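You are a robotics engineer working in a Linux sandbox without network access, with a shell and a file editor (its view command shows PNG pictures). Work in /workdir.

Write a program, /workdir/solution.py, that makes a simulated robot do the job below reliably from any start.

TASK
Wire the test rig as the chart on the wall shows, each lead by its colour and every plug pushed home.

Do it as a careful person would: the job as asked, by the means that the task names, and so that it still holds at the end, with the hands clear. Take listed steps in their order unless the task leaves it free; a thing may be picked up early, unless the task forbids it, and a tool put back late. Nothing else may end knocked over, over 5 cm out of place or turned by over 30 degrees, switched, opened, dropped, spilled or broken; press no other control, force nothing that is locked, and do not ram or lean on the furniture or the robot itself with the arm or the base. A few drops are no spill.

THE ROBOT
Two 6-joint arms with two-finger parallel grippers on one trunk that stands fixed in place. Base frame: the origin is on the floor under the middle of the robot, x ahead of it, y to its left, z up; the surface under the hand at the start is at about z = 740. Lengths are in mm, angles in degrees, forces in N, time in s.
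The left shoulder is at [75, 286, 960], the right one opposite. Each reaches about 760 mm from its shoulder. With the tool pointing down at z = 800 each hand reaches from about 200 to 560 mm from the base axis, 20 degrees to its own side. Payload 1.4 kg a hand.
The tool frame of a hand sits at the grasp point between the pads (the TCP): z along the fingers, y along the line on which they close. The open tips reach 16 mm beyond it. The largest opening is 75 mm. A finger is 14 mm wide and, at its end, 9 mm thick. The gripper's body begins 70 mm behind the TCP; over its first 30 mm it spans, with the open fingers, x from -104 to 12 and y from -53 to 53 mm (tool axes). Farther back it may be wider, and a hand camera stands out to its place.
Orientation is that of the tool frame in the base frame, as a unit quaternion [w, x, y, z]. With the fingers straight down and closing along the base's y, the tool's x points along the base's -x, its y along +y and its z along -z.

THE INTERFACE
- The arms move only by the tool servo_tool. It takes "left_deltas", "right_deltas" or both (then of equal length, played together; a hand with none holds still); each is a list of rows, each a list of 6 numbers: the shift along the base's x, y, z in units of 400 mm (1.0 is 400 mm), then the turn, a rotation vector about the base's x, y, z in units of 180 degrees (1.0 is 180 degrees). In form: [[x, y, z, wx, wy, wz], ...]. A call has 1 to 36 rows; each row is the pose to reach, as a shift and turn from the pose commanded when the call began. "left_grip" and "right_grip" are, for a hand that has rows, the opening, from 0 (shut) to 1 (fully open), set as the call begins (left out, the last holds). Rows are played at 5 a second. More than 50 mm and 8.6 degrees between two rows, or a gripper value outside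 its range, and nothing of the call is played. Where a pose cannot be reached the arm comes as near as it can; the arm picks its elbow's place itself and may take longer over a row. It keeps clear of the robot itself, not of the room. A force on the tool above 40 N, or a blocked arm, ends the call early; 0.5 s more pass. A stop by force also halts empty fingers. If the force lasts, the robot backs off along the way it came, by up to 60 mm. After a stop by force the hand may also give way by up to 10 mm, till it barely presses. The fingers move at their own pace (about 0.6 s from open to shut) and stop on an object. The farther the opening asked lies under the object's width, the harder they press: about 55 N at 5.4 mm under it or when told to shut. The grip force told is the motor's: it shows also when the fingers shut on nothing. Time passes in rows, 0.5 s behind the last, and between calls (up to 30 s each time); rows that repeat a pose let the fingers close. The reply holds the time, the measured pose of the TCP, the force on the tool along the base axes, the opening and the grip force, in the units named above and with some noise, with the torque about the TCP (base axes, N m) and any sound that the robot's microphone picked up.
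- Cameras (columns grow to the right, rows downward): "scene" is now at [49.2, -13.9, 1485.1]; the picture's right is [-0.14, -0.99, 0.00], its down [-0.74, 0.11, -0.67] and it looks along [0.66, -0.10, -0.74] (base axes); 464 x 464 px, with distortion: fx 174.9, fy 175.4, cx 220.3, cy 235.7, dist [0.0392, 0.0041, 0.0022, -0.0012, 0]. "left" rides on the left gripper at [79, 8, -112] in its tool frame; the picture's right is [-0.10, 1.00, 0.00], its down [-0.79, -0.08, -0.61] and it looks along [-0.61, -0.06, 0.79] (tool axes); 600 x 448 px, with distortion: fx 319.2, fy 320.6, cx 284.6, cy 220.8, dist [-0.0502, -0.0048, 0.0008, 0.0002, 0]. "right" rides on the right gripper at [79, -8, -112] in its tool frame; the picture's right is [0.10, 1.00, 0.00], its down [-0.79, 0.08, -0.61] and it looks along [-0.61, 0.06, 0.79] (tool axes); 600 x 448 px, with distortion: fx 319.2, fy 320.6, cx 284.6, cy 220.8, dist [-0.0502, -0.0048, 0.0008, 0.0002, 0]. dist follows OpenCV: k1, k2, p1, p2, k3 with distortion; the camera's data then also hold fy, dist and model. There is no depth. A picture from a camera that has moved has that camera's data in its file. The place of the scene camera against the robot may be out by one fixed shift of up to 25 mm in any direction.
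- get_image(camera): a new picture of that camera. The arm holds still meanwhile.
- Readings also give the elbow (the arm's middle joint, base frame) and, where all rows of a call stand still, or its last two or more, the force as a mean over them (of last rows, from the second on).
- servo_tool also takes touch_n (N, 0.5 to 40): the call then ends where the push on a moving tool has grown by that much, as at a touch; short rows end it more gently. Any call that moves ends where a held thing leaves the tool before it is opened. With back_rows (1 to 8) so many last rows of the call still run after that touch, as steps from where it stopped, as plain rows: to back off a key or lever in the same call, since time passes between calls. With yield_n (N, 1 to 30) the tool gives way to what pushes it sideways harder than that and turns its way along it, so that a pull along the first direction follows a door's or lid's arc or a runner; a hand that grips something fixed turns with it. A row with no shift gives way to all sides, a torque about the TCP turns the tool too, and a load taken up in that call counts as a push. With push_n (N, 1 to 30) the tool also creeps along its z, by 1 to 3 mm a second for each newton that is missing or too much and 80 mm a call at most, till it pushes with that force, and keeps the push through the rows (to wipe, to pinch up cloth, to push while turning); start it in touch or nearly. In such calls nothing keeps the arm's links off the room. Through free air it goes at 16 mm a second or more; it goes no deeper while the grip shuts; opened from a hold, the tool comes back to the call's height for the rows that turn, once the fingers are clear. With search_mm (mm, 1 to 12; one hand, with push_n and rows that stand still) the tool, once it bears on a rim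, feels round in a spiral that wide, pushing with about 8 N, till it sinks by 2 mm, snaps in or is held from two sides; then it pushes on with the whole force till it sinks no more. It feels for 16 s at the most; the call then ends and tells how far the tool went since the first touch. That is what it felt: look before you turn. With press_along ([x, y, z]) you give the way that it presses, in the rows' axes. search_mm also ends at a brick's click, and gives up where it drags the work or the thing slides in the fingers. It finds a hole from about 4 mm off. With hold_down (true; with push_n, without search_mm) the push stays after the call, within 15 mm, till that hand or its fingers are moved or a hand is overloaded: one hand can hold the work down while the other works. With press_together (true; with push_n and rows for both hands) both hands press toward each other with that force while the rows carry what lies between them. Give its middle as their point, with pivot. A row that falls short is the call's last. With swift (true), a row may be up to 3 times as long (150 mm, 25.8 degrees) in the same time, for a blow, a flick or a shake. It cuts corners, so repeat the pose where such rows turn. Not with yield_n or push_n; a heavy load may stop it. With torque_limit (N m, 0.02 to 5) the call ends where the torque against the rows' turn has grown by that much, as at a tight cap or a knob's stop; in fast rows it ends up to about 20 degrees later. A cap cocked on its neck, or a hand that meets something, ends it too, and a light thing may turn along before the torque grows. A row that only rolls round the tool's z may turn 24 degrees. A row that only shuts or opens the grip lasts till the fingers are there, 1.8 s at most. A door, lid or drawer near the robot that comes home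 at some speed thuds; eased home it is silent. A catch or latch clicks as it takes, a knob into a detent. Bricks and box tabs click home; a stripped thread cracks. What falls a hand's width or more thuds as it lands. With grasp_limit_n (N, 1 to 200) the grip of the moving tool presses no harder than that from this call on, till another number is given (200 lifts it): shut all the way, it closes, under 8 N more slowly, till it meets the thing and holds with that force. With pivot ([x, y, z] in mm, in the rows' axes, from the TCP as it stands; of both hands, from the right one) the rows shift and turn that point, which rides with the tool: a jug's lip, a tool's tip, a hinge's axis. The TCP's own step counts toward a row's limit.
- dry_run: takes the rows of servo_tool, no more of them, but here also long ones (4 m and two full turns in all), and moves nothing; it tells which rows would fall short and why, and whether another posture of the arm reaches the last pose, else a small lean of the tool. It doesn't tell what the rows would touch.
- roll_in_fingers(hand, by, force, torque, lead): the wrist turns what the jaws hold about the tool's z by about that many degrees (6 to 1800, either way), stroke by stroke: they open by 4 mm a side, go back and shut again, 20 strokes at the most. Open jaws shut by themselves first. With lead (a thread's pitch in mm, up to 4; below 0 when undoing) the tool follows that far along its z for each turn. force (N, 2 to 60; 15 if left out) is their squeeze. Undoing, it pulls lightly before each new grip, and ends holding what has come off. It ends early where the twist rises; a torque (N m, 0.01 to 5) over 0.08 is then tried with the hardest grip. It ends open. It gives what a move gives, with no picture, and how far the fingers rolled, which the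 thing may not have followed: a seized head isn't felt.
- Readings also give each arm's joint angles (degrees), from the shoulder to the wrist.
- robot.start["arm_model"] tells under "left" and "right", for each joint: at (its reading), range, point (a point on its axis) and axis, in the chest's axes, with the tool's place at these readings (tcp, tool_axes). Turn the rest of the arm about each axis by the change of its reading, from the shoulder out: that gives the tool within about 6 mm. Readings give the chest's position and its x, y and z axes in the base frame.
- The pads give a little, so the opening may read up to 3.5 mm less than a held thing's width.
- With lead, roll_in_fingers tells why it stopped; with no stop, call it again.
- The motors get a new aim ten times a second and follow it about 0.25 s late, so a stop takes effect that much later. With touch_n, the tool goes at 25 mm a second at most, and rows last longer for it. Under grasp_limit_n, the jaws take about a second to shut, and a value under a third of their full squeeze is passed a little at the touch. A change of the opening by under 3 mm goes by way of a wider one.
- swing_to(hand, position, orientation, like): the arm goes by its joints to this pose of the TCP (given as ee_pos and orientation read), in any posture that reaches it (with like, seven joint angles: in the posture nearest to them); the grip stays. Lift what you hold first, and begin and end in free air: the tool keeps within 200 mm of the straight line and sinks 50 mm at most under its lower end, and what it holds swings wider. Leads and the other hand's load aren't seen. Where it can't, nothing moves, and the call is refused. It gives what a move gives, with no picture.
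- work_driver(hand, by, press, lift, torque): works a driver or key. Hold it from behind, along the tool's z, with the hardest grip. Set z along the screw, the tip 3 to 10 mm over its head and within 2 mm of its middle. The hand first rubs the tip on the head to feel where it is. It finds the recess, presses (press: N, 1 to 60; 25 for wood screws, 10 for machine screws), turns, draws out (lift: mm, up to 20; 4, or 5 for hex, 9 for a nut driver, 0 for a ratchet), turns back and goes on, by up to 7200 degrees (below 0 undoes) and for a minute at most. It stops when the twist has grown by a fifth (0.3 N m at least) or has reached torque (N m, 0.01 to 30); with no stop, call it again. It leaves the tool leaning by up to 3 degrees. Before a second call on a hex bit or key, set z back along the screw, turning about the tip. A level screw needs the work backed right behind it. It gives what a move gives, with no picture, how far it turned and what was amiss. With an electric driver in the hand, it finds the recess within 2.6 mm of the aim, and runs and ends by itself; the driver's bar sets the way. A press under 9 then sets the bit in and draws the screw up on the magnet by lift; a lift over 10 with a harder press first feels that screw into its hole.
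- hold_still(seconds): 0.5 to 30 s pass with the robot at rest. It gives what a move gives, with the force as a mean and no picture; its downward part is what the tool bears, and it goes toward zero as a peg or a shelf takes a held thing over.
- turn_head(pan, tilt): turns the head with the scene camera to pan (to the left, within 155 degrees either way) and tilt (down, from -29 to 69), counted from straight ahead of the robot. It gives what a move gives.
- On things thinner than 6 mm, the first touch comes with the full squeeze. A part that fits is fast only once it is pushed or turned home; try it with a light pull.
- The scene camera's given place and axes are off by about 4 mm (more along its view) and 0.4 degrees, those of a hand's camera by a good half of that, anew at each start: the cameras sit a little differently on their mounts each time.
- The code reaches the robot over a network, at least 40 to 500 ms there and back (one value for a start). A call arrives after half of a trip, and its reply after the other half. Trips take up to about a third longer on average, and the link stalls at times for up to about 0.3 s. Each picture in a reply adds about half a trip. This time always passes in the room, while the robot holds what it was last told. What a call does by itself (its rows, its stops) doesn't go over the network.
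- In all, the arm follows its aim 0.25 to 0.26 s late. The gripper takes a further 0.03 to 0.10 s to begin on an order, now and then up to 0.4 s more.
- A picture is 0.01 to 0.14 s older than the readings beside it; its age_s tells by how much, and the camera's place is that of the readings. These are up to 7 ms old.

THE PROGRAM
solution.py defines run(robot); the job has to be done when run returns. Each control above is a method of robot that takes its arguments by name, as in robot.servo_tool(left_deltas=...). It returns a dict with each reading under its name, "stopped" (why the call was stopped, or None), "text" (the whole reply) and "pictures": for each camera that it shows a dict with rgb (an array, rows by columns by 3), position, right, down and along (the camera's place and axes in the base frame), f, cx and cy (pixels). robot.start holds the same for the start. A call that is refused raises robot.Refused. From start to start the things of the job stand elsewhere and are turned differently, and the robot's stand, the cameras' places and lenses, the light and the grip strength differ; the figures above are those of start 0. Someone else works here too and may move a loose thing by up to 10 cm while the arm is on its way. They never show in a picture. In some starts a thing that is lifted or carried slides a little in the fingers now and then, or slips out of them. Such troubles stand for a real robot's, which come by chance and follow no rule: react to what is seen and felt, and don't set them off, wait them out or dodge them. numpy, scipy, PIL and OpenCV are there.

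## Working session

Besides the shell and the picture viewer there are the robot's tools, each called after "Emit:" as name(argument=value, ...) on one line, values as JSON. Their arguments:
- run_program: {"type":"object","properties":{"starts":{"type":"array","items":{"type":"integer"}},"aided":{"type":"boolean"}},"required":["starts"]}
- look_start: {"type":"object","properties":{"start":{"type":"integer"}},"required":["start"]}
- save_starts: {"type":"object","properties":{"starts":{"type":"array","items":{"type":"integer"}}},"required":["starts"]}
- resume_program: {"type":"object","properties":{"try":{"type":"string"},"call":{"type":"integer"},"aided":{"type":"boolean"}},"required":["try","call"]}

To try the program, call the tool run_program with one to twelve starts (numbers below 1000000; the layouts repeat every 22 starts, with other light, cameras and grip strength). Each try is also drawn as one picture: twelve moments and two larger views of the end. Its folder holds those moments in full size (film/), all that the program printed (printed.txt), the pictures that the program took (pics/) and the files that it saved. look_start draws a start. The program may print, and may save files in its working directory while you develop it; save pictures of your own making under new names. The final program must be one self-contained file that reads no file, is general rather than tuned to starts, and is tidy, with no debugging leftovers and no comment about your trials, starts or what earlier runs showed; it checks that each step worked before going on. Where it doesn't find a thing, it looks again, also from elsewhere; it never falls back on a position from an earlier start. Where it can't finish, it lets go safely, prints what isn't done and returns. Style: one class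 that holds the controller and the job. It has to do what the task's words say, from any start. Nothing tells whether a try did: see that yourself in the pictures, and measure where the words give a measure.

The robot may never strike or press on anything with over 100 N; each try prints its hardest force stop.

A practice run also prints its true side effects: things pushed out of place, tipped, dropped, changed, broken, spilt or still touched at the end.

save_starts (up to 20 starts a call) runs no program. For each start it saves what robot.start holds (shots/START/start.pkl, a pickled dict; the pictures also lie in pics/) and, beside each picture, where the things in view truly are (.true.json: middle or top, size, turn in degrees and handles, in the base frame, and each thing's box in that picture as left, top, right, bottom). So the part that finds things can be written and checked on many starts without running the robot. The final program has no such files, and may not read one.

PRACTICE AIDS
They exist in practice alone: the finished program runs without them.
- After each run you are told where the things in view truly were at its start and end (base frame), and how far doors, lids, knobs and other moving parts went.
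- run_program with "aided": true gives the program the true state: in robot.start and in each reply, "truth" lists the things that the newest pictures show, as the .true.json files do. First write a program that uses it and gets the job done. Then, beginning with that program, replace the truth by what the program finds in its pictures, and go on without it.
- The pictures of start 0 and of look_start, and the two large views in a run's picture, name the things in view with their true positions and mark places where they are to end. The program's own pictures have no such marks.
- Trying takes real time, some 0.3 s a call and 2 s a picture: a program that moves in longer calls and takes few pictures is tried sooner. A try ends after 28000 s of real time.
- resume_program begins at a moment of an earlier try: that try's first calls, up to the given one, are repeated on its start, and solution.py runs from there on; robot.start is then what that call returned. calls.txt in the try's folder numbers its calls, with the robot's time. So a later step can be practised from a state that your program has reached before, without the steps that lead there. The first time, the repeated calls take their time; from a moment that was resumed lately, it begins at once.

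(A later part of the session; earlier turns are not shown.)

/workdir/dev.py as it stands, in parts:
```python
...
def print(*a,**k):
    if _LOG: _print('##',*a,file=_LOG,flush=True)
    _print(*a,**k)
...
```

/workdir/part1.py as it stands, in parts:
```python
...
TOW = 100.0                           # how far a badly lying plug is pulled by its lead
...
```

Emit:
run_program(starts=[28,29,32,33,34,36,37,38,39,40,41,42], aided=true)

```text
start 28: the program ran to its end; ended at 1178 s after 625 calls; force stops 1, the hardest at 40 N; side effects: none; picture: runs/027_start28/film.png
truly, at the start (base frame, mm): red lead middle [207.0, 88.0, 743.0]; red plug middle [210.0, 262.0, 746.0], turned -1.0 degrees; red plug middle [204.0, -87.0, 746.0], turned 179.0 degrees; yellow lead middle [282.0, 65.0, 743.0]; yellow plug middle [269.0, 241.0, 746.0], turned 4.0 degrees; yellow plug middle [295.0, -111.0, 746.0], turned -176.0 degrees; blue lead middle [340.0, 82.0, 743.0]; blue plug middle [325.0, 258.0, 746.0], turned 5.0 degrees; blue plug middle [355.0, -94.0, 746.0], turned -175.0 degrees; green lead middle [211.0, -357.0, 743.0]; green plug middle [196.0, -181.0, 746.0], turned 5.0 degrees; white lead middle [303.0, -402.0, 743.0]; white plug middle [311.0, -228.0, 746.0], turned -2.0 degrees; white plug middle [296.0, -576.0, 746.0], turned 178.0 degrees; purple lead middle [380.0, -396.0, 743.0]; purple plug middle [376.0, -219.0, 746.0], turned 1.0 degrees
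truly, at the end (base frame, mm): red lead middle [206.0, 88.0, 743.0]; red plug middle [207.0, 263.0, 747.0], turned -1.0 degrees; red plug middle [202.0, -88.0, 746.0], turned 176.0 degrees; yellow lead middle [376.0, 14.0, 771.0]; yellow plug middle [445.0, 140.0, 782.0], turned -89.0 degrees; yellow plug middle [445.0, -110.0, 782.0], turned -90.0 degrees; blue lead middle [355.0, -3.0, 761.0]; blue plug middle [445.0, 58.0, 782.0], turned -90.0 degrees; blue plug middle [445.0, -70.0, 782.0], turned -90.0 degrees; green lead middle [245.0, -321.0, 750.0]; green plug middle [202.0, -260.0, 746.0], turned 4.0 degrees; green plug middle [310.0, -265.0, 749.0], turned -117.0 degrees; white lead middle [366.0, -337.0, 766.0]; white plug middle [444.0, -230.0, 782.0], turned -90.0 degrees; white plug middle [443.0, -440.0, 782.0], turned -91.0 degrees; purple lead middle [379.0, -397.0, 767.0]
red plug for POWER: the fingers did not get around the red plug
red plug for POWER: the fingers did not get around the red plug
red plug for BATTERY: the fingers did not get around the red plug
red plug for BATTERY: the fingers did not get around the red plug
green plug for SERVO: the arm was stopped: stopped in row 3 (right hand): the force on the tool passed its limit at 40 N (the readings are from after the stop); the commanded pose is now the measured one
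green plug for SERVO: the fingers did not shut on the green plug alone
green plug for D: the fingers did not get around the green plug
green plug for D: the fingers did not get around the green plug
red plug for POWER: the fingers did not get around the red plug
red plug for POWER: the fingers did not get around the red plug
red plug for BATTERY: the fingers did not get around the red plug
red plug for BATTERY: the fingers did not get around the red plug
green plug for SERVO: the fingers did not shut on the green plug alone
green plug for SERVO: the fingers did not shut on the green plug alone
green plug for D: the fingers did not get around the green plug
green plug for D: the fingers did not get around the green plug
red plug for POWER: the fingers did not get around the red plug
red plug for POWER: the fingers did not get around the red plug
Stopped: dev limit
Not done: the red plug is not home in BATTERY
Not done: the red plug is not home in POWER
Not done: the green plug is not home in SERVO
Not done: the green plug is not home in D
clock 1177.5 calls 625 pics 224 real 1615

start 29: the program ran to its end; ended at 908 s after 436 calls; force stops 0; side effects: none; picture: runs/027_start29/film.png
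truly, at the start (base frame, mm): red lead middle [285.0, 138.0, 743.0]; red plug middle [266.0, 312.0, 746.0], turned 6.0 degrees; red plug middle [304.0, -36.0, 746.0], turned -174.0 degrees; yellow lead middle [347.0, 188.0, 743.0]; yellow plug middle [354.0, 365.0, 746.0], turned -2.0 degrees; yellow plug middle [340.0, 12.0, 746.0], turned 178.0 degrees; blue lead middle [428.0, 145.0, 743.0]; blue plug middle [409.0, 320.0, 746.0], turned 6.0 degrees; blue plug middle [447.0, -31.0, 746.0], turned -174.0 degrees; green lead middle [288.0, -277.0, 743.0]; green plug middle [291.0, -101.0, 746.0], turned -1.0 degrees; green plug middle [285.0, -454.0, 746.0], turned 179.0 degrees; white lead middle [398.0, -291.0, 743.0]; white plug middle [449.0, -124.0, 746.0], turned -17.0 degrees; white plug middle [346.0, -457.0, 746.0], turned 163.0 degrees; purple lead middle [299.0, -208.0, 747.0]
truly, at the end (base frame, mm): red lead middle [427.0, 196.0, 771.0]; red plug middle [494.0, 322.0, 782.0], turned -90.0 degrees; red plug middle [493.0, 71.0, 783.0], turned -91.0 degrees; yellow lead middle [429.0, 114.0, 774.0]; yellow plug middle [495.0, 240.0, 782.0], turned -90.0 degrees; yellow plug middle [495.0, -9.0, 783.0], turned -91.0 degrees; blue lead middle [405.0, 96.0, 761.0]; blue plug middle [495.0, 158.0, 782.0], turned -90.0 degrees; blue plug middle [495.0, 30.0, 783.0], turned -90.0 degrees; green lead middle [409.0, -176.0, 762.0]; green plug middle [495.0, -90.0, 782.0], turned -89.0 degrees; green plug middle [495.0, -258.0, 782.0], turned -90.0 degrees; white lead middle [418.0, -237.0, 763.0]; white plug middle [493.0, -130.0, 782.0], turned -89.0 degrees; white plug middle [494.0, -340.0, 782.0], turned -91.0 degrees; purple lead middle [427.0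, -290.0, 768.0]
All plugs are home.
clock 908.0 calls 436 pics 137 real 1349

start 32: the program ran to its end; ended at 1073 s after 478 calls; force stops 0; side effects: none; picture: runs/027_start32/film.png
truly, at the start (base frame, mm): red lead middle [250.0, 184.0, 743.0]; red plug middle [248.0, 359.0, 746.0], turned 0.0 degrees; red plug middle [251.0, 9.0, 746.0], turned -180.0 degrees; yellow lead middle [292.0, 174.0, 743.0]; yellow plug middle [281.0, 350.0, 746.0], turned 4.0 degrees; yellow plug middle [304.0, -2.0, 746.0], turned -176.0 degrees; blue lead middle [391.0, 59.0, 743.0]; blue plug middle [364.0, 233.0, 746.0], turned 9.0 degrees; blue plug middle [418.0, -116.0, 746.0], turned -171.0 degrees; green lead middle [217.0, -279.0, 743.0]; green plug middle [245.0, -104.0, 746.0], turned -9.0 degrees; green plug middle [189.0, -453.0, 746.0], turned 171.0 degrees; white lead middle [372.0, -187.0, 744.0]; white plug middle [347.0, -14.0, 746.0], turned 12.0 degrees; white plug middle [417.0, -356.0, 746.0], turned -168.0 degrees; purple lead middle [388.0, -287.0, 743.0]
truly, at the end (base frame, mm): red lead middle [377.0, 195.0, 771.0]; red plug middle [444.0, 322.0, 782.0], turned -89.0 degrees; red plug middle [444.0, 70.0, 782.0], turned -91.0 degrees; yellow lead middle [376.0, 115.0, 772.0]; yellow plug middle [445.0, 240.0, 782.0], turned -90.0 degrees; yellow plug middle [445.0, -10.0, 782.0], turned -90.0 degrees; blue lead middle [355.0, 96.0, 761.0]; blue plug middle [445.0, 158.0, 782.0], turned -90.0 degrees; blue plug middle [445.0, 30.0, 782.0], turned -90.0 degrees; green lead middle [313.0, -186.0, 754.0]; green plug middle [445.0, -90.0, 783.0], turned -89.0 degrees; green plug middle [223.0, -336.0, 746.0],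 turned 154.0 degrees; white lead middle [366.0, -235.0, 762.0]; white plug middle [443.0, -130.0, 781.0], turned -90.0 degrees; white plug middle [443.0, -340.0, 782.0], turned -90.0 degrees; purple lead middle [380.0, -296.0, 764.0]
green plug for SERVO: the fingers did not get around the green plug
green plug for SERVO: the fingers did not get around the green plug
green plug for SERVO: the fingers did not get around the green plug
green plug for SERVO: the fingers did not get around the green plug
green plug for SERVO: the fingers did not get around the green plug
green plug for SERVO: the fingers did not get around the green plug
Not done: the green plug is not home in SERVO
clock 1072.8 calls 478 pics 163 real 1429

start 33: the program ran to its end; ended at 1100 s after 504 calls; force stops 1, the hardest at 40 N; side effects: none; picture: runs/027_start33/film.png
truly, at the start (base frame, mm): red lead middle [215.0, 160.0, 743.0]; red plug middle [188.0, 333.0, 746.0], turned 9.0 degrees; red plug middle [243.0, -12.0, 746.0], turned -171.0 degrees; yellow lead middle [277.0, 156.0, 743.0]; yellow plug middle [277.0, 333.0, 746.0], turned 0.0 degrees; yellow plug middle [277.0, -20.0, 746.0], turned 180.0 degrees; blue lead middle [398.0, 122.0, 743.0]; blue plug middle [394.0, 298.0, 746.0], turned 1.0 degrees; blue plug middle [401.0, -55.0, 746.0], turned -179.0 degrees; green lead middle [213.0, -274.0, 743.0]; green plug middle [188.0, -99.0, 746.0], turned 8.0 degrees; green plug middle [237.0, -448.0, 746.0], turned -172.0 degrees; white lead middle [274.0, -263.0, 743.0]; white plug middle [265.0, -89.0, 746.0], turned 3.0 degrees; white plug middle [284.0, -437.0, 746.0], turned -177.0 degrees; purple lead middle [351.0, -270.0, 743.0]
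truly, at the end (base frame, mm): red lead middle [377.0, 194.0, 774.0]; red plug middle [443.0, 322.0, 783.0], turned -89.0 degrees; red plug middle [444.0, 70.0, 782.0], turned -90.0 degrees; yellow lead middle [376.0, 116.0, 771.0]; yellow plug middle [445.0, 240.0, 782.0], turned -90.0 degrees; yellow plug middle [445.0, -9.0, 783.0], turned -92.0 degrees; blue lead middle [355.0, 97.0, 762.0]; blue plug middle [445.0, 158.0, 782.0], turned -90.0 degrees; blue plug middle [445.0, 30.0, 782.0], turned -90.0 degrees; green lead middle [335.0, -239.0, 761.0]; green plug middle [199.0, -173.0, 749.0], turned -126.0 degrees; green plug middle [445.0, -258.0, 782.0], turned -89.0 degrees; white lead middle [369.0, -238.0, 760.0]; white plug middle [444.0, -130.0, 782.0], turned -90.0 degrees; white plug middle [444.0, -340.0, 782.0], turned -90.0 degrees; purple lead middle [383.0, -296.0, 761.0]
green plug for D: the fingers did not get around the green plug
green plug for D: the arm was stopped: stopped in row 3 (right hand): the force on the tool passed its limit at 40 N (the readings are from after the stop); the commanded pose is now the measured one
green plug for D: the fingers did not shut on the green plug alone
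green plug for D: the fingers did not get around the green plug
green plug for D: the fingers did not get around the green plug
green plug for D: the fingers did not shut on the green plug alone
Not done: the green plug is not home in D
clock 1099.9 calls 504 pics 167 real 1582

start 34: the program ran to its end; ended at 1050 s after 456 calls; force stops 1, the hardest at 40 N; side effects: none; picture: runs/027_start34/film.png
truly, at the start (base frame, mm): red lead middle [312.0, 125.0, 743.0]; red plug middle [326.0, 299.0, 746.0], turned -5.0 degrees; red plug middle [298.0, -50.0, 746.0], turned 175.0 degrees; yellow lead middle [364.0, 155.0, 743.0]; yellow plug middle [364.0, 332.0, 746.0], turned 0.0 degrees; yellow plug middle [364.0, -21.0, 746.0], turned -180.0 degrees; blue lead middle [416.0, 148.0, 743.0]; blue plug middle [421.0, 325.0, 746.0], turned -2.0 degrees; blue plug middle [411.0, -28.0, 746.0], turned 178.0 degrees; green lead middle [342.0, -291.0, 743.0]; green plug middle [346.0, -115.0, 746.0], turned -1.0 degrees; green plug middle [339.0, -467.0, 746.0], turned 179.0 degrees; white lead middle [449.0, -264.0, 743.0]; white plug middle [394.0, -99.0, 746.0], turned 19.0 degrees; white plug middle [507.0, -429.0, 746.0], turned -161.0 degrees; purple lead middle [451.0, -184.0, 743.0]
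truly, at the end (base frame, mm): red lead middle [477.0, 196.0, 770.0]; red plug middle [544.0, 322.0, 782.0], turned -90.0 degrees; red plug middle [543.0, 70.0, 781.0], turned -91.0 degrees; yellow lead middle [476.0, 115.0, 773.0]; yellow plug middle [545.0, 240.0, 782.0], turned -90.0 degrees; yellow plug middle [545.0, -10.0, 782.0], turned -91.0 degrees; blue lead middle [455.0, 98.0, 761.0]; blue plug middle [545.0, 159.0, 782.0], turned -91.0 degrees; blue plug middle [545.0, 31.0, 782.0], turned -91.0 degrees; green lead middle [459.0, -175.0, 764.0]; green plug middle [545.0, -90.0, 782.0], turned -89.0 degrees; green plug middle [545.0, -258.0, 782.0], turned -90.0 degrees; white lead middle [470.0, -243.0, 769.0]; white plug middle [543.0, -130.0, 782.0], turned -88.0 degrees; white plug middle [544.0, -340.0, 782.0], turned -90.0 degrees; purple lead middle [488.0, -290.0, 778.0]
While pushing: the arm was stopped: stopped in row 16 (left hand): the force on the tool passed its limit at 40 N (the readings are from after the stop); the commanded pose is now the measured one
While pushing: the arm was stopped: stopped in row 15 (right hand): the arm was blocked (hand on something outside); the commanded pose is now the measured one
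white plug for CAMERA: the white plug is out of reach
white plug for CAMERA: the white plug is out of reach
All plugs are home.
clock 1050.1 calls 456 pics 136 real 1553

start 36: the program ran to its end; ended at 1041 s after 498 calls; force stops 2, the hardest at 40 N; side effects: none; picture: runs/027_start36/film.png
truly, at the start (base frame, mm): red lead middle [199.0, 175.0, 743.0]; red plug middle [211.0, 349.0, 746.0], turned -4.0 degrees; yellow lead middle [360.0, 115.0, 744.0]; yellow plug middle [312.0, 285.0, 746.0], turned 16.0 degrees; yellow plug middle [408.0, -55.0, 746.0], turned -164.0 degrees; blue lead middle [371.0, 163.0, 743.0]; blue plug middle [387.0, 339.0, 746.0], turned -5.0 degrees; blue plug middle [354.0, -11.0, 746.0], turned 177.0 degrees; green lead middle [240.0, -270.0, 743.0]; green plug middle [228.0, -93.0, 746.0], turned 4.0 degrees; green plug middle [252.0, -445.0, 746.0], turned -176.0 degrees; white lead middle [306.0, -232.0, 743.0]; white plug middle [304.0, -57.0, 746.0], turned 1.0 degrees; white plug middle [309.0, -406.0, 746.0], turned -179.0 degrees; purple lead middle [351.0, -294.0, 743.0]; purple plug middle [346.0, -117.0, 746.0], turned 2.0 degrees
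truly, at the end (base frame, mm): red lead middle [375.0, 196.0, 770.0]; red plug middle [444.0, 322.0, 782.0], turned -90.0 degrees; red plug middle [444.0, 70.0, 782.0], turned -90.0 degrees; yellow lead middle [383.0, 110.0, 770.0]; yellow plug middle [445.0, 240.0, 782.0], turned -90.0 degrees; yellow plug middle [445.0, -10.0, 782.0], turned -91.0 degrees; blue lead middle [358.0, 103.0, 760.0]; blue plug middle [445.0, 158.0, 782.0], turned -91.0 degrees; blue plug middle [445.0, 30.0, 782.0], turned -90.0 degrees; green lead middle [358.0, -174.0, 765.0]; green plug middle [445.0, -90.0, 782.0], turned -90.0 degrees; green plug middle [446.0, -258.0, 782.0], turned -90.0 degrees; white lead middle [366.0, -238.0, 764.0]; white plug middle [443.0, -130.0, 782.0], turned -88.0 degrees; white plug middle [444.0, -340.0, 782.0], turned -90.0 degrees; purple lead middle [379.0, -296.0, 765.0]
purple plug for SPEAKER: the purple plug does not sit right in the fingers
purple plug for SPEAKER: the arm was stopped: stopped in row 1 (right hand): the force on the tool passed its limit at 40 N (the readings are from after the stop); the commanded pose is now the measured one
While pushing: the arm was stopped: stopped in row 18 (right hand): the force on the tool passed its limit at 40 N (the readings are from after the stop); the commanded pose is now the measured one
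All plugs are home.
clock 1041.1 calls 498 pics 153 real 1500

start 37: the program ran to its end; ended at 1513 s after 640 calls; force stops 3, the hardest at 40 N; side effects: none; picture: runs/027_start37/film.png
truly, at the start (base frame, mm): red lead middle [265.0, 150.0, 743.0]; red plug middle [292.0, 322.0, 746.0], turned -9.0 degrees; red plug middle [238.0, -23.0, 746.0], turned 171.0 degrees; yellow lead middle [346.0, 197.0, 743.0]; yellow plug middle [355.0, 373.0, 746.0], turned -3.0 degrees; yellow plug middle [337.0, 21.0, 746.0], turned 177.0 degrees; blue lead middle [436.0, 82.0, 743.0]; blue plug middle [409.0, 256.0, 746.0], turned 9.0 degrees; blue plug middle [463.0, -93.0, 746.0], turned -171.0 degrees; green lead middle [328.0, -185.0, 746.0]; green plug middle [394.0, -21.0, 746.0], turned -21.0 degrees; green plug middle [268.0, -351.0, 746.0], turned 159.0 degrees; white lead middle [345.0, -269.0, 743.0]; white plug middle [366.0, -96.0, 746.0], turned -7.0 degrees; white plug middle [324.0, -442.0, 746.0], turned 173.0 degrees; purple lead middle [431.0, -269.0, 743.0]
truly, at the end (base frame, mm): red lead middle [428.0, 196.0, 770.0]; red plug middle [493.0, 322.0, 782.0], turned -89.0 degrees; red plug middle [494.0, 70.0, 782.0], turned -90.0 degrees; yellow lead middle [426.0, 115.0, 771.0]; yellow plug middle [495.0, 240.0, 781.0], turned -90.0 degrees; yellow plug middle [495.0, -10.0, 782.0], turned -90.0 degrees; blue lead middle [405.0, 95.0, 761.0]; blue plug middle [495.0, 158.0, 782.0], turned -89.0 degrees; blue plug middle [495.0, 30.0, 782.0], turned -90.0 degrees; green lead middle [453.0, -149.0, 766.0]; green plug middle [495.0, -90.0, 782.0], turned -91.0 degrees; green plug middle [495.0, -258.0, 782.0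], turned -91.0 degrees; white lead middle [416.0, -233.0, 756.0]; white plug middle [410.0, -121.0, 746.0], turned 155.0 degrees; white plug middle [493.0, -340.0, 782.0], turned -91.0 degrees; purple lead middle [431.0, -297.0, 765.0]
blue plug for SONAR: the arm was stopped: stopped in row 7 (right hand): the force on the tool passed its limit at 40 N (the readings are from after the stop); the commanded pose is now the measured one
While laying a plug down: the arm was stopped: stopped in row 5 (right hand): the force on the tool passed its limit at 40 N (the readings are from after the stop); the commanded pose is now the measured one
While taking the hand up: the arm was stopped: stopped in row 4 (right hand): the force on the tool passed its limit at 40 N (the readings are from after the stop); the commanded pose is now the measured one
white plug for CAMERA: the white plug does not sit right in the fingers
While laying a plug down: a pose is out of reach
white plug for USB: the white plug did not go into USB
white plug for USB: the white plug is out of reach
white plug for USB: the plug is out of reach
white plug for USB: the white plug is not where it was seen
white plug for USB: the white plug is not where it was seen
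white plug for USB: the white plug is not where it was seen
Not done: the white plug is not home in USB
clock 1512.6 calls 640 pics 184 real 2224

start 38: the program ran to its end; ended at 1277 s after 632 calls; force stops 0; side effects: none; picture: runs/027_start38/film.png
truly, at the start (base frame, mm): red lead middle [207.0, 85.0, 743.0]; red plug middle [219.0, 259.0, 746.0], turned -4.0 degrees; red plug middle [194.0, -90.0, 746.0], turned 176.0 degrees; yellow lead middle [290.0, 142.0, 743.0]; yellow plug middle [313.0, 316.0, 746.0], turned -7.0 degrees; yellow plug middle [267.0, -34.0, 746.0], turned 173.0 degrees; blue lead middle [399.0, 124.0, 743.0]; blue plug middle [410.0, 300.0, 746.0], turned -4.0 degrees; blue plug middle [387.0, -52.0, 746.0], turned 176.0 degrees; green lead middle [230.0, -343.0, 743.0]; green plug middle [243.0, -167.0, 746.0], turned -4.0 degrees; green plug middle [217.0, -519.0, 746.0], turned 176.0 degrees; white lead middle [365.0, -236.0, 744.0]; white plug middle [317.0, -69.0, 746.0], turned 16.0 degrees; white plug middle [415.0, -403.0, 747.0], turned -163.0 degrees; purple lead middle [382.0, -319.0, 743.0]
truly, at the end (base frame, mm): red lead middle [377.0, 146.0, 769.0]; red plug middle [444.0, 272.0, 782.0], turned -90.0 degrees; red plug middle [443.0, 20.0, 781.0], turned -90.0 degrees; yellow lead middle [376.0, 66.0, 772.0]; yellow plug middle [445.0, 190.0, 781.0], turned -90.0 degrees; yellow plug middle [445.0, -59.0, 782.0], turned -91.0 degrees; blue lead middle [355.0, 47.0, 761.0]; blue plug middle [445.0, 108.0, 782.0], turned -90.0 degrees; blue plug middle [445.0, -20.0, 782.0], turned -90.0 degrees; green lead middle [359.0, -224.0, 763.0]; green plug middle [445.0, -140.0,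 783.0], turned -89.0 degrees; green plug middle [446.0, -308.0, 782.0], turned -90.0 degrees; white lead middle [408.0, -280.0, 773.0]; white plug middle [443.0, -181.0, 782.0], turned -85.0 degrees; white plug middle [444.0, -390.0, 782.0], turned -90.0 degrees; purple lead middle [379.0, -346.0, 765.0]
red plug for BATTERY: the fingers did not get around the red plug
purple plug for SOUND: the plug is not home
purple plug for SOUND: the plug is not home
green plug for SERVO: the arm was stopped: stopped in row 3 (right hand): the held thing left the tool; the commanded pose is now the measured one
green plug for SERVO: the green plug does not stay turned toward the rig
purple plug for SOUND: the plug is not home
purple plug for SOUND: the plug is not home
purple plug for SOUND: the plug is not home
purple plug for SOUND: the plug is not home
Not done: the purple plug is not home in SOUND
clock 1276.8 calls 632 pics 191 real 1914

start 39: the program ran to its end; ended at 880 s after 386 calls; force stops 0; side effects: none; picture: runs/027_start39/film.png
truly, at the start (base frame, mm): red lead middle [369.0, 135.0, 743.0]; red plug middle [364.0, 310.0, 746.0], turned 2.0 degrees; red plug middle [374.0, -40.0, 746.0], turned -178.0 degrees; yellow lead middle [459.0, 32.0, 743.0]; yellow plug middle [421.0, 205.0, 746.0], turned 15.0 degrees; yellow plug middle [514.0, -135.0, 746.0], turned -165.0 degrees; blue lead middle [462.0, 140.0, 743.0]; blue plug middle [443.0, 316.0, 746.0], turned 6.0 degrees; blue plug middle [481.0, -35.0, 746.0], turned -174.0 degrees; green lead middle [309.0, -305.0, 743.0]; green plug middle [293.0, -129.0, 746.0], turned 5.0 degrees; green plug middle [325.0, -481.0, 746.0], turned -175.0 degrees; white lead middle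 [391.0, -279.0, 743.0]; white plug middle [370.0, -106.0, 746.0], turned 7.0 degrees; white plug middle [412.0, -452.0, 746.0], turned -173.0 degrees; purple lead middle [453.0, -335.0, 743.0]
truly, at the end (base frame, mm): red lead middle [475.0, 145.0, 771.0]; red plug middle [543.0, 272.0, 782.0], turned -90.0 degrees; red plug middle [544.0, 21.0, 782.0], turned -91.0 degrees; yellow lead middle [481.0, 59.0, 772.0]; yellow plug middle [545.0, 190.0, 782.0], turned -89.0 degrees; yellow plug middle [545.0, -59.0, 782.0], turned -91.0 degrees; blue lead middle [456.0, 52.0, 761.0]; blue plug middle [545.0, 109.0, 782.0], turned -91.0 degrees; blue plug middle [545.0, -19.0, 782.0], turned -92.0 degrees; green lead middle [458.0, -225.0, 766.0]; green plug middle [545.0, -140.0, 783.0], turned -89.0 degrees; green plug middle [546.0, -308.0, 782.0], turned -90.0 degrees; white lead middle [466.0, -288.0, 767.0]; white plug middle [543.0, -180.0, 783.0], turned -88.0 degrees; white plug middle [543.0, -390.0, 782.0], turned -90.0 degrees; purple lead middle [479.0, -347.0, 768.0]
All plugs are home.
clock 879.8 calls 386 pics 118 real 1234

start 40: the program ran to its end; ended at 1157 s after 497 calls; force stops 0; side effects: none; picture: runs/027_start40/film.png
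truly, at the start (base frame, mm): red lead middle [309.0, -20.0, 743.0]; red plug middle [314.0, 154.0, 746.0], turned -2.0 degrees; red plug middle [304.0, -195.0, 746.0], turned 178.0 degrees; yellow lead middle [342.0, 63.0, 743.0]; yellow plug middle [333.0, 239.0, 746.0], turned 3.0 degrees; yellow plug middle [350.0, -114.0, 746.0], turned -177.0 degrees; blue lead middle [462.0, -39.0, 743.0]; blue plug middle [453.0, 138.0, 746.0], turned 3.0 degrees; blue plug middle [472.0, -215.0, 746.0], turned -177.0 degrees; green lead middle [270.0, -325.0, 743.0]; green plug middle [244.0, -150.0, 746.0], turned 8.0 degrees; green plug middle [295.0, -500.0, 746.0], turned -172.0 degrees; white lead middle [396.0, -384.0, 743.0]; white plug middle [355.0, -215.0, 746.0], turned 11.0 degrees; white plug middle [442.0, -553.0, 746.0], turned -166.0 degrees; purple lead middle [397.0, -291.0, 743.0]
truly, at the end (base frame, mm): red lead middle [427.0, 96.0, 771.0]; red plug middle [494.0, 222.0, 782.0], turned -90.0 degrees; red plug middle [493.0, -29.0, 783.0], turned -93.0 degrees; yellow lead middle [426.0, 15.0, 773.0]; yellow plug middle [495.0, 140.0, 782.0], turned -89.0 degrees; yellow plug middle [495.0, -110.0, 783.0], turned -91.0 degrees; blue lead middle [405.0, -3.0, 762.0]; blue plug middle [495.0, 58.0, 782.0], turned -90.0 degrees; blue plug middle [495.0, -69.0, 783.0], turned -92.0 degrees; green lead middle [408.0, -274.0, 764.0]; green plug middle [495.0, -190.0, 783.0], turned -89.0 degrees; green plug middle [495.0, -358.0, 782.0], turned -91.0 degrees; white lead middle [421.0, -341.0, 762.0]; white plug middle [493.0, -230.0, 781.0], turned -90.0 degrees; white plug middle [493.0, -440.0, 783.0], turned -90.0 degrees; purple lead middle [430.0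, -395.0, 764.0]
All plugs are home.
clock 1156.8 calls 497 pics 153 real 1559

start 41: the program ran to its end; ended at 1337 s after 666 calls; force stops 0; side effects: none; picture: runs/027_start41/film.png
truly, at the start (base frame, mm): red lead middle [227.0, 189.0, 743.0]; red plug middle [244.0, 363.0, 746.0], turned -6.0 degrees; red plug middle [210.0, 15.0, 746.0], turned 174.0 degrees; yellow lead middle [355.0, 115.0, 747.0]; yellow plug middle [310.0, 287.0, 746.0], turned 15.0 degrees; yellow plug middle [399.0, -55.0, 746.0], turned -165.0 degrees; blue lead middle [369.0, 192.0, 743.0]; blue plug middle [356.0, 368.0, 746.0], turned 4.0 degrees; blue plug middle [381.0, 16.0, 746.0], turned -176.0 degrees; green lead middle [218.0, -258.0, 743.0]; green plug middle [248.0, -84.0, 746.0], turned -9.0 degrees; green plug middle [189.0, -432.0, 746.0], turned 171.0 degrees; white lead middle [304.0, -178.0, 743.0]; white plug middle [327.0, -5.0, 746.0], turned -7.0 degrees; white plug middle [281.0, -351.0, 746.0], turned 173.0 degrees; purple lead middle [355.0, -250.0, 743.0]
truly, at the end (base frame, mm): red lead middle [378.0, 196.0, 770.0]; red plug middle [443.0, 322.0, 782.0], turned -88.0 degrees; yellow lead middle [376.0, 116.0, 775.0]; yellow plug middle [445.0, 240.0, 782.0], turned -90.0 degrees; yellow plug middle [445.0, -10.0, 782.0], turned -91.0 degrees; blue lead middle [357.0, 105.0, 761.0]; blue plug middle [445.0, 158.0, 782.0], turned -90.0 degrees; blue plug middle [445.0, 31.0, 782.0], turned -91.0 degrees; green lead middle [313.0, -185.0, 754.0]; green plug middle [445.0, -90.0, 783.0], turned -89.0 degrees; green plug middle [221.0, -334.0, 746.0], turned 153.0 degrees; white lead middle [366.0, -238.0, 765.0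]; white plug middle [443.0, -130.0, 782.0], turned -88.0 degrees; white plug middle [444.0, -340.0, 782.0], turned -90.0 degrees; purple lead middle [379.0, -297.0, 766.0]; purple plug middle [446.0, -170.0, 782.0], turned -90.0 degrees
yellow plug for JOYSTICK: the fingers did not shut on the yellow plug alone
yellow plug for JOYSTICK: the fingers did not shut on the yellow plug alone
yellow plug for B: the fingers did not get around the yellow plug
green plug for SERVO: the fingers did not get around the green plug
green plug for SERVO: the fingers did not get around the green plug
yellow plug for JOYSTICK: the fingers did not shut on the yellow plug alone
green plug for SERVO: the fingers did not get around the green plug
green plug for SERVO: the fingers did not get around the green plug
green plug for SERVO: the fingers did not get around the green plug
green plug for SERVO: the fingers did not get around the green plug
Stopped: dev limit
Not done: the green plug is not home in SERVO
Not done: the blue plug is not home in A
clock 1336.9 calls 666 pics 232 real 1892

start 42: the program ran to its end; ended at 1073 s after 519 calls; force stops 0; side effects: none; picture: runs/027_start42/film.png
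truly, at the start (base frame, mm): red lead middle [241.0, 193.0, 743.0]; red plug middle [252.0, 367.0, 746.0], turned -4.0 degrees; red plug middle [230.0, 19.0, 746.0], turned 176.0 degrees; yellow lead middle [194.0, 86.0, 743.0]; yellow plug middle [204.0, 262.0, 746.0], turned -3.0 degrees; yellow plug middle [184.0, -91.0, 746.0], turned 177.0 degrees; blue lead middle [324.0, 154.0, 743.0]; blue plug middle [345.0, 329.0, 746.0], turned -7.0 degrees; blue plug middle [302.0, -22.0, 746.0], turned 173.0 degrees; green lead middle [240.0, -247.0, 743.0]; green plug middle [254.0, -71.0, 746.0], turned -5.0 degrees; green plug middle [226.0, -422.0, 746.0], turned 175.0 degrees; white lead middle [333.0, -187.0, 743.0]; white plug middle [345.0, -13.0, 746.0], turned -4.0 degrees; white plug middle [321.0, -361.0, 746.0], turned 176.0 degrees; purple lead middle [407.0, -185.0, 743.0]
truly, at the end (base frame, mm): red lead middle [376.0, 196.0, 771.0]; red plug middle [443.0, 322.0, 782.0], turned -89.0 degrees; red plug middle [444.0, 70.0, 782.0], turned -91.0 degrees; yellow lead middle [182.0, 85.0, 743.0]; yellow plug middle [195.0, 260.0, 746.0], turned 1.0 degrees; blue lead middle [355.0, 97.0, 762.0]; blue plug middle [445.0, 158.0, 782.0], turned -90.0 degrees; blue plug middle [445.0, 30.0, 782.0], turned -90.0 degrees; green lead middle [369.0, -192.0, 769.0]; green plug middle [445.0, -90.0, 782.0], turned -89.0 degrees; green plug middle [445.0, -258.0, 782.0], turned -90.0 degrees; white lead middle [367.0, -235.0, 761.0]; white plug middle [443.0, -130.0, 783.0], turned -88.0 degrees; white plug middle [443.0, -340.0, 782.0], turned -90.0 degrees; purple lead middle [382.0, -297.0, 763.0]; purple plug middle [446.0, -170.0, 782.0], turned -90.0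 degrees
yellow plug for JOYSTICK: the fingers did not get around the yellow plug
yellow plug for JOYSTICK: the fingers did not get around the yellow plug
The arm's command could not be reset: it found no way there; nothing moved
While taking the hand up: the arm was stopped: out of reach
yellow plug for B: the arm was stopped: out of reach
yellow plug for B: the fingers did not get around the yellow plug
While taking the hand up: the arm was stopped: out of reach
green plug for SERVO: the arm was stopped: out of reach
yellow plug for JOYSTICK: the fingers did not get around the yellow plug
yellow plug for JOYSTICK: the fingers did not get around the yellow plug
yellow plug for B: the arm was stopped: out of reach
yellow plug for B: the arm was stopped: out of reach
The arm's command could not be reset: it found no way there; nothing moved
While taking the hand up: the arm was stopped: stopped in row 1 (left hand): the arm was blocked (hand on something outside); the commanded pose is now the measured one
yellow plug for JOYSTICK: the arm was stopped: out of reach
yellow plug for JOYSTICK: the fingers did not get around the yellow plug
yellow plug for B: the yellow plug is out of reach
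yellow plug for B: the yellow plug is out of reach
Not done: the yellow plug is not home in JOYSTICK
Not done: the yellow plug is not home in B
clock 1073.3 calls 517 pics 167 real 1550
```

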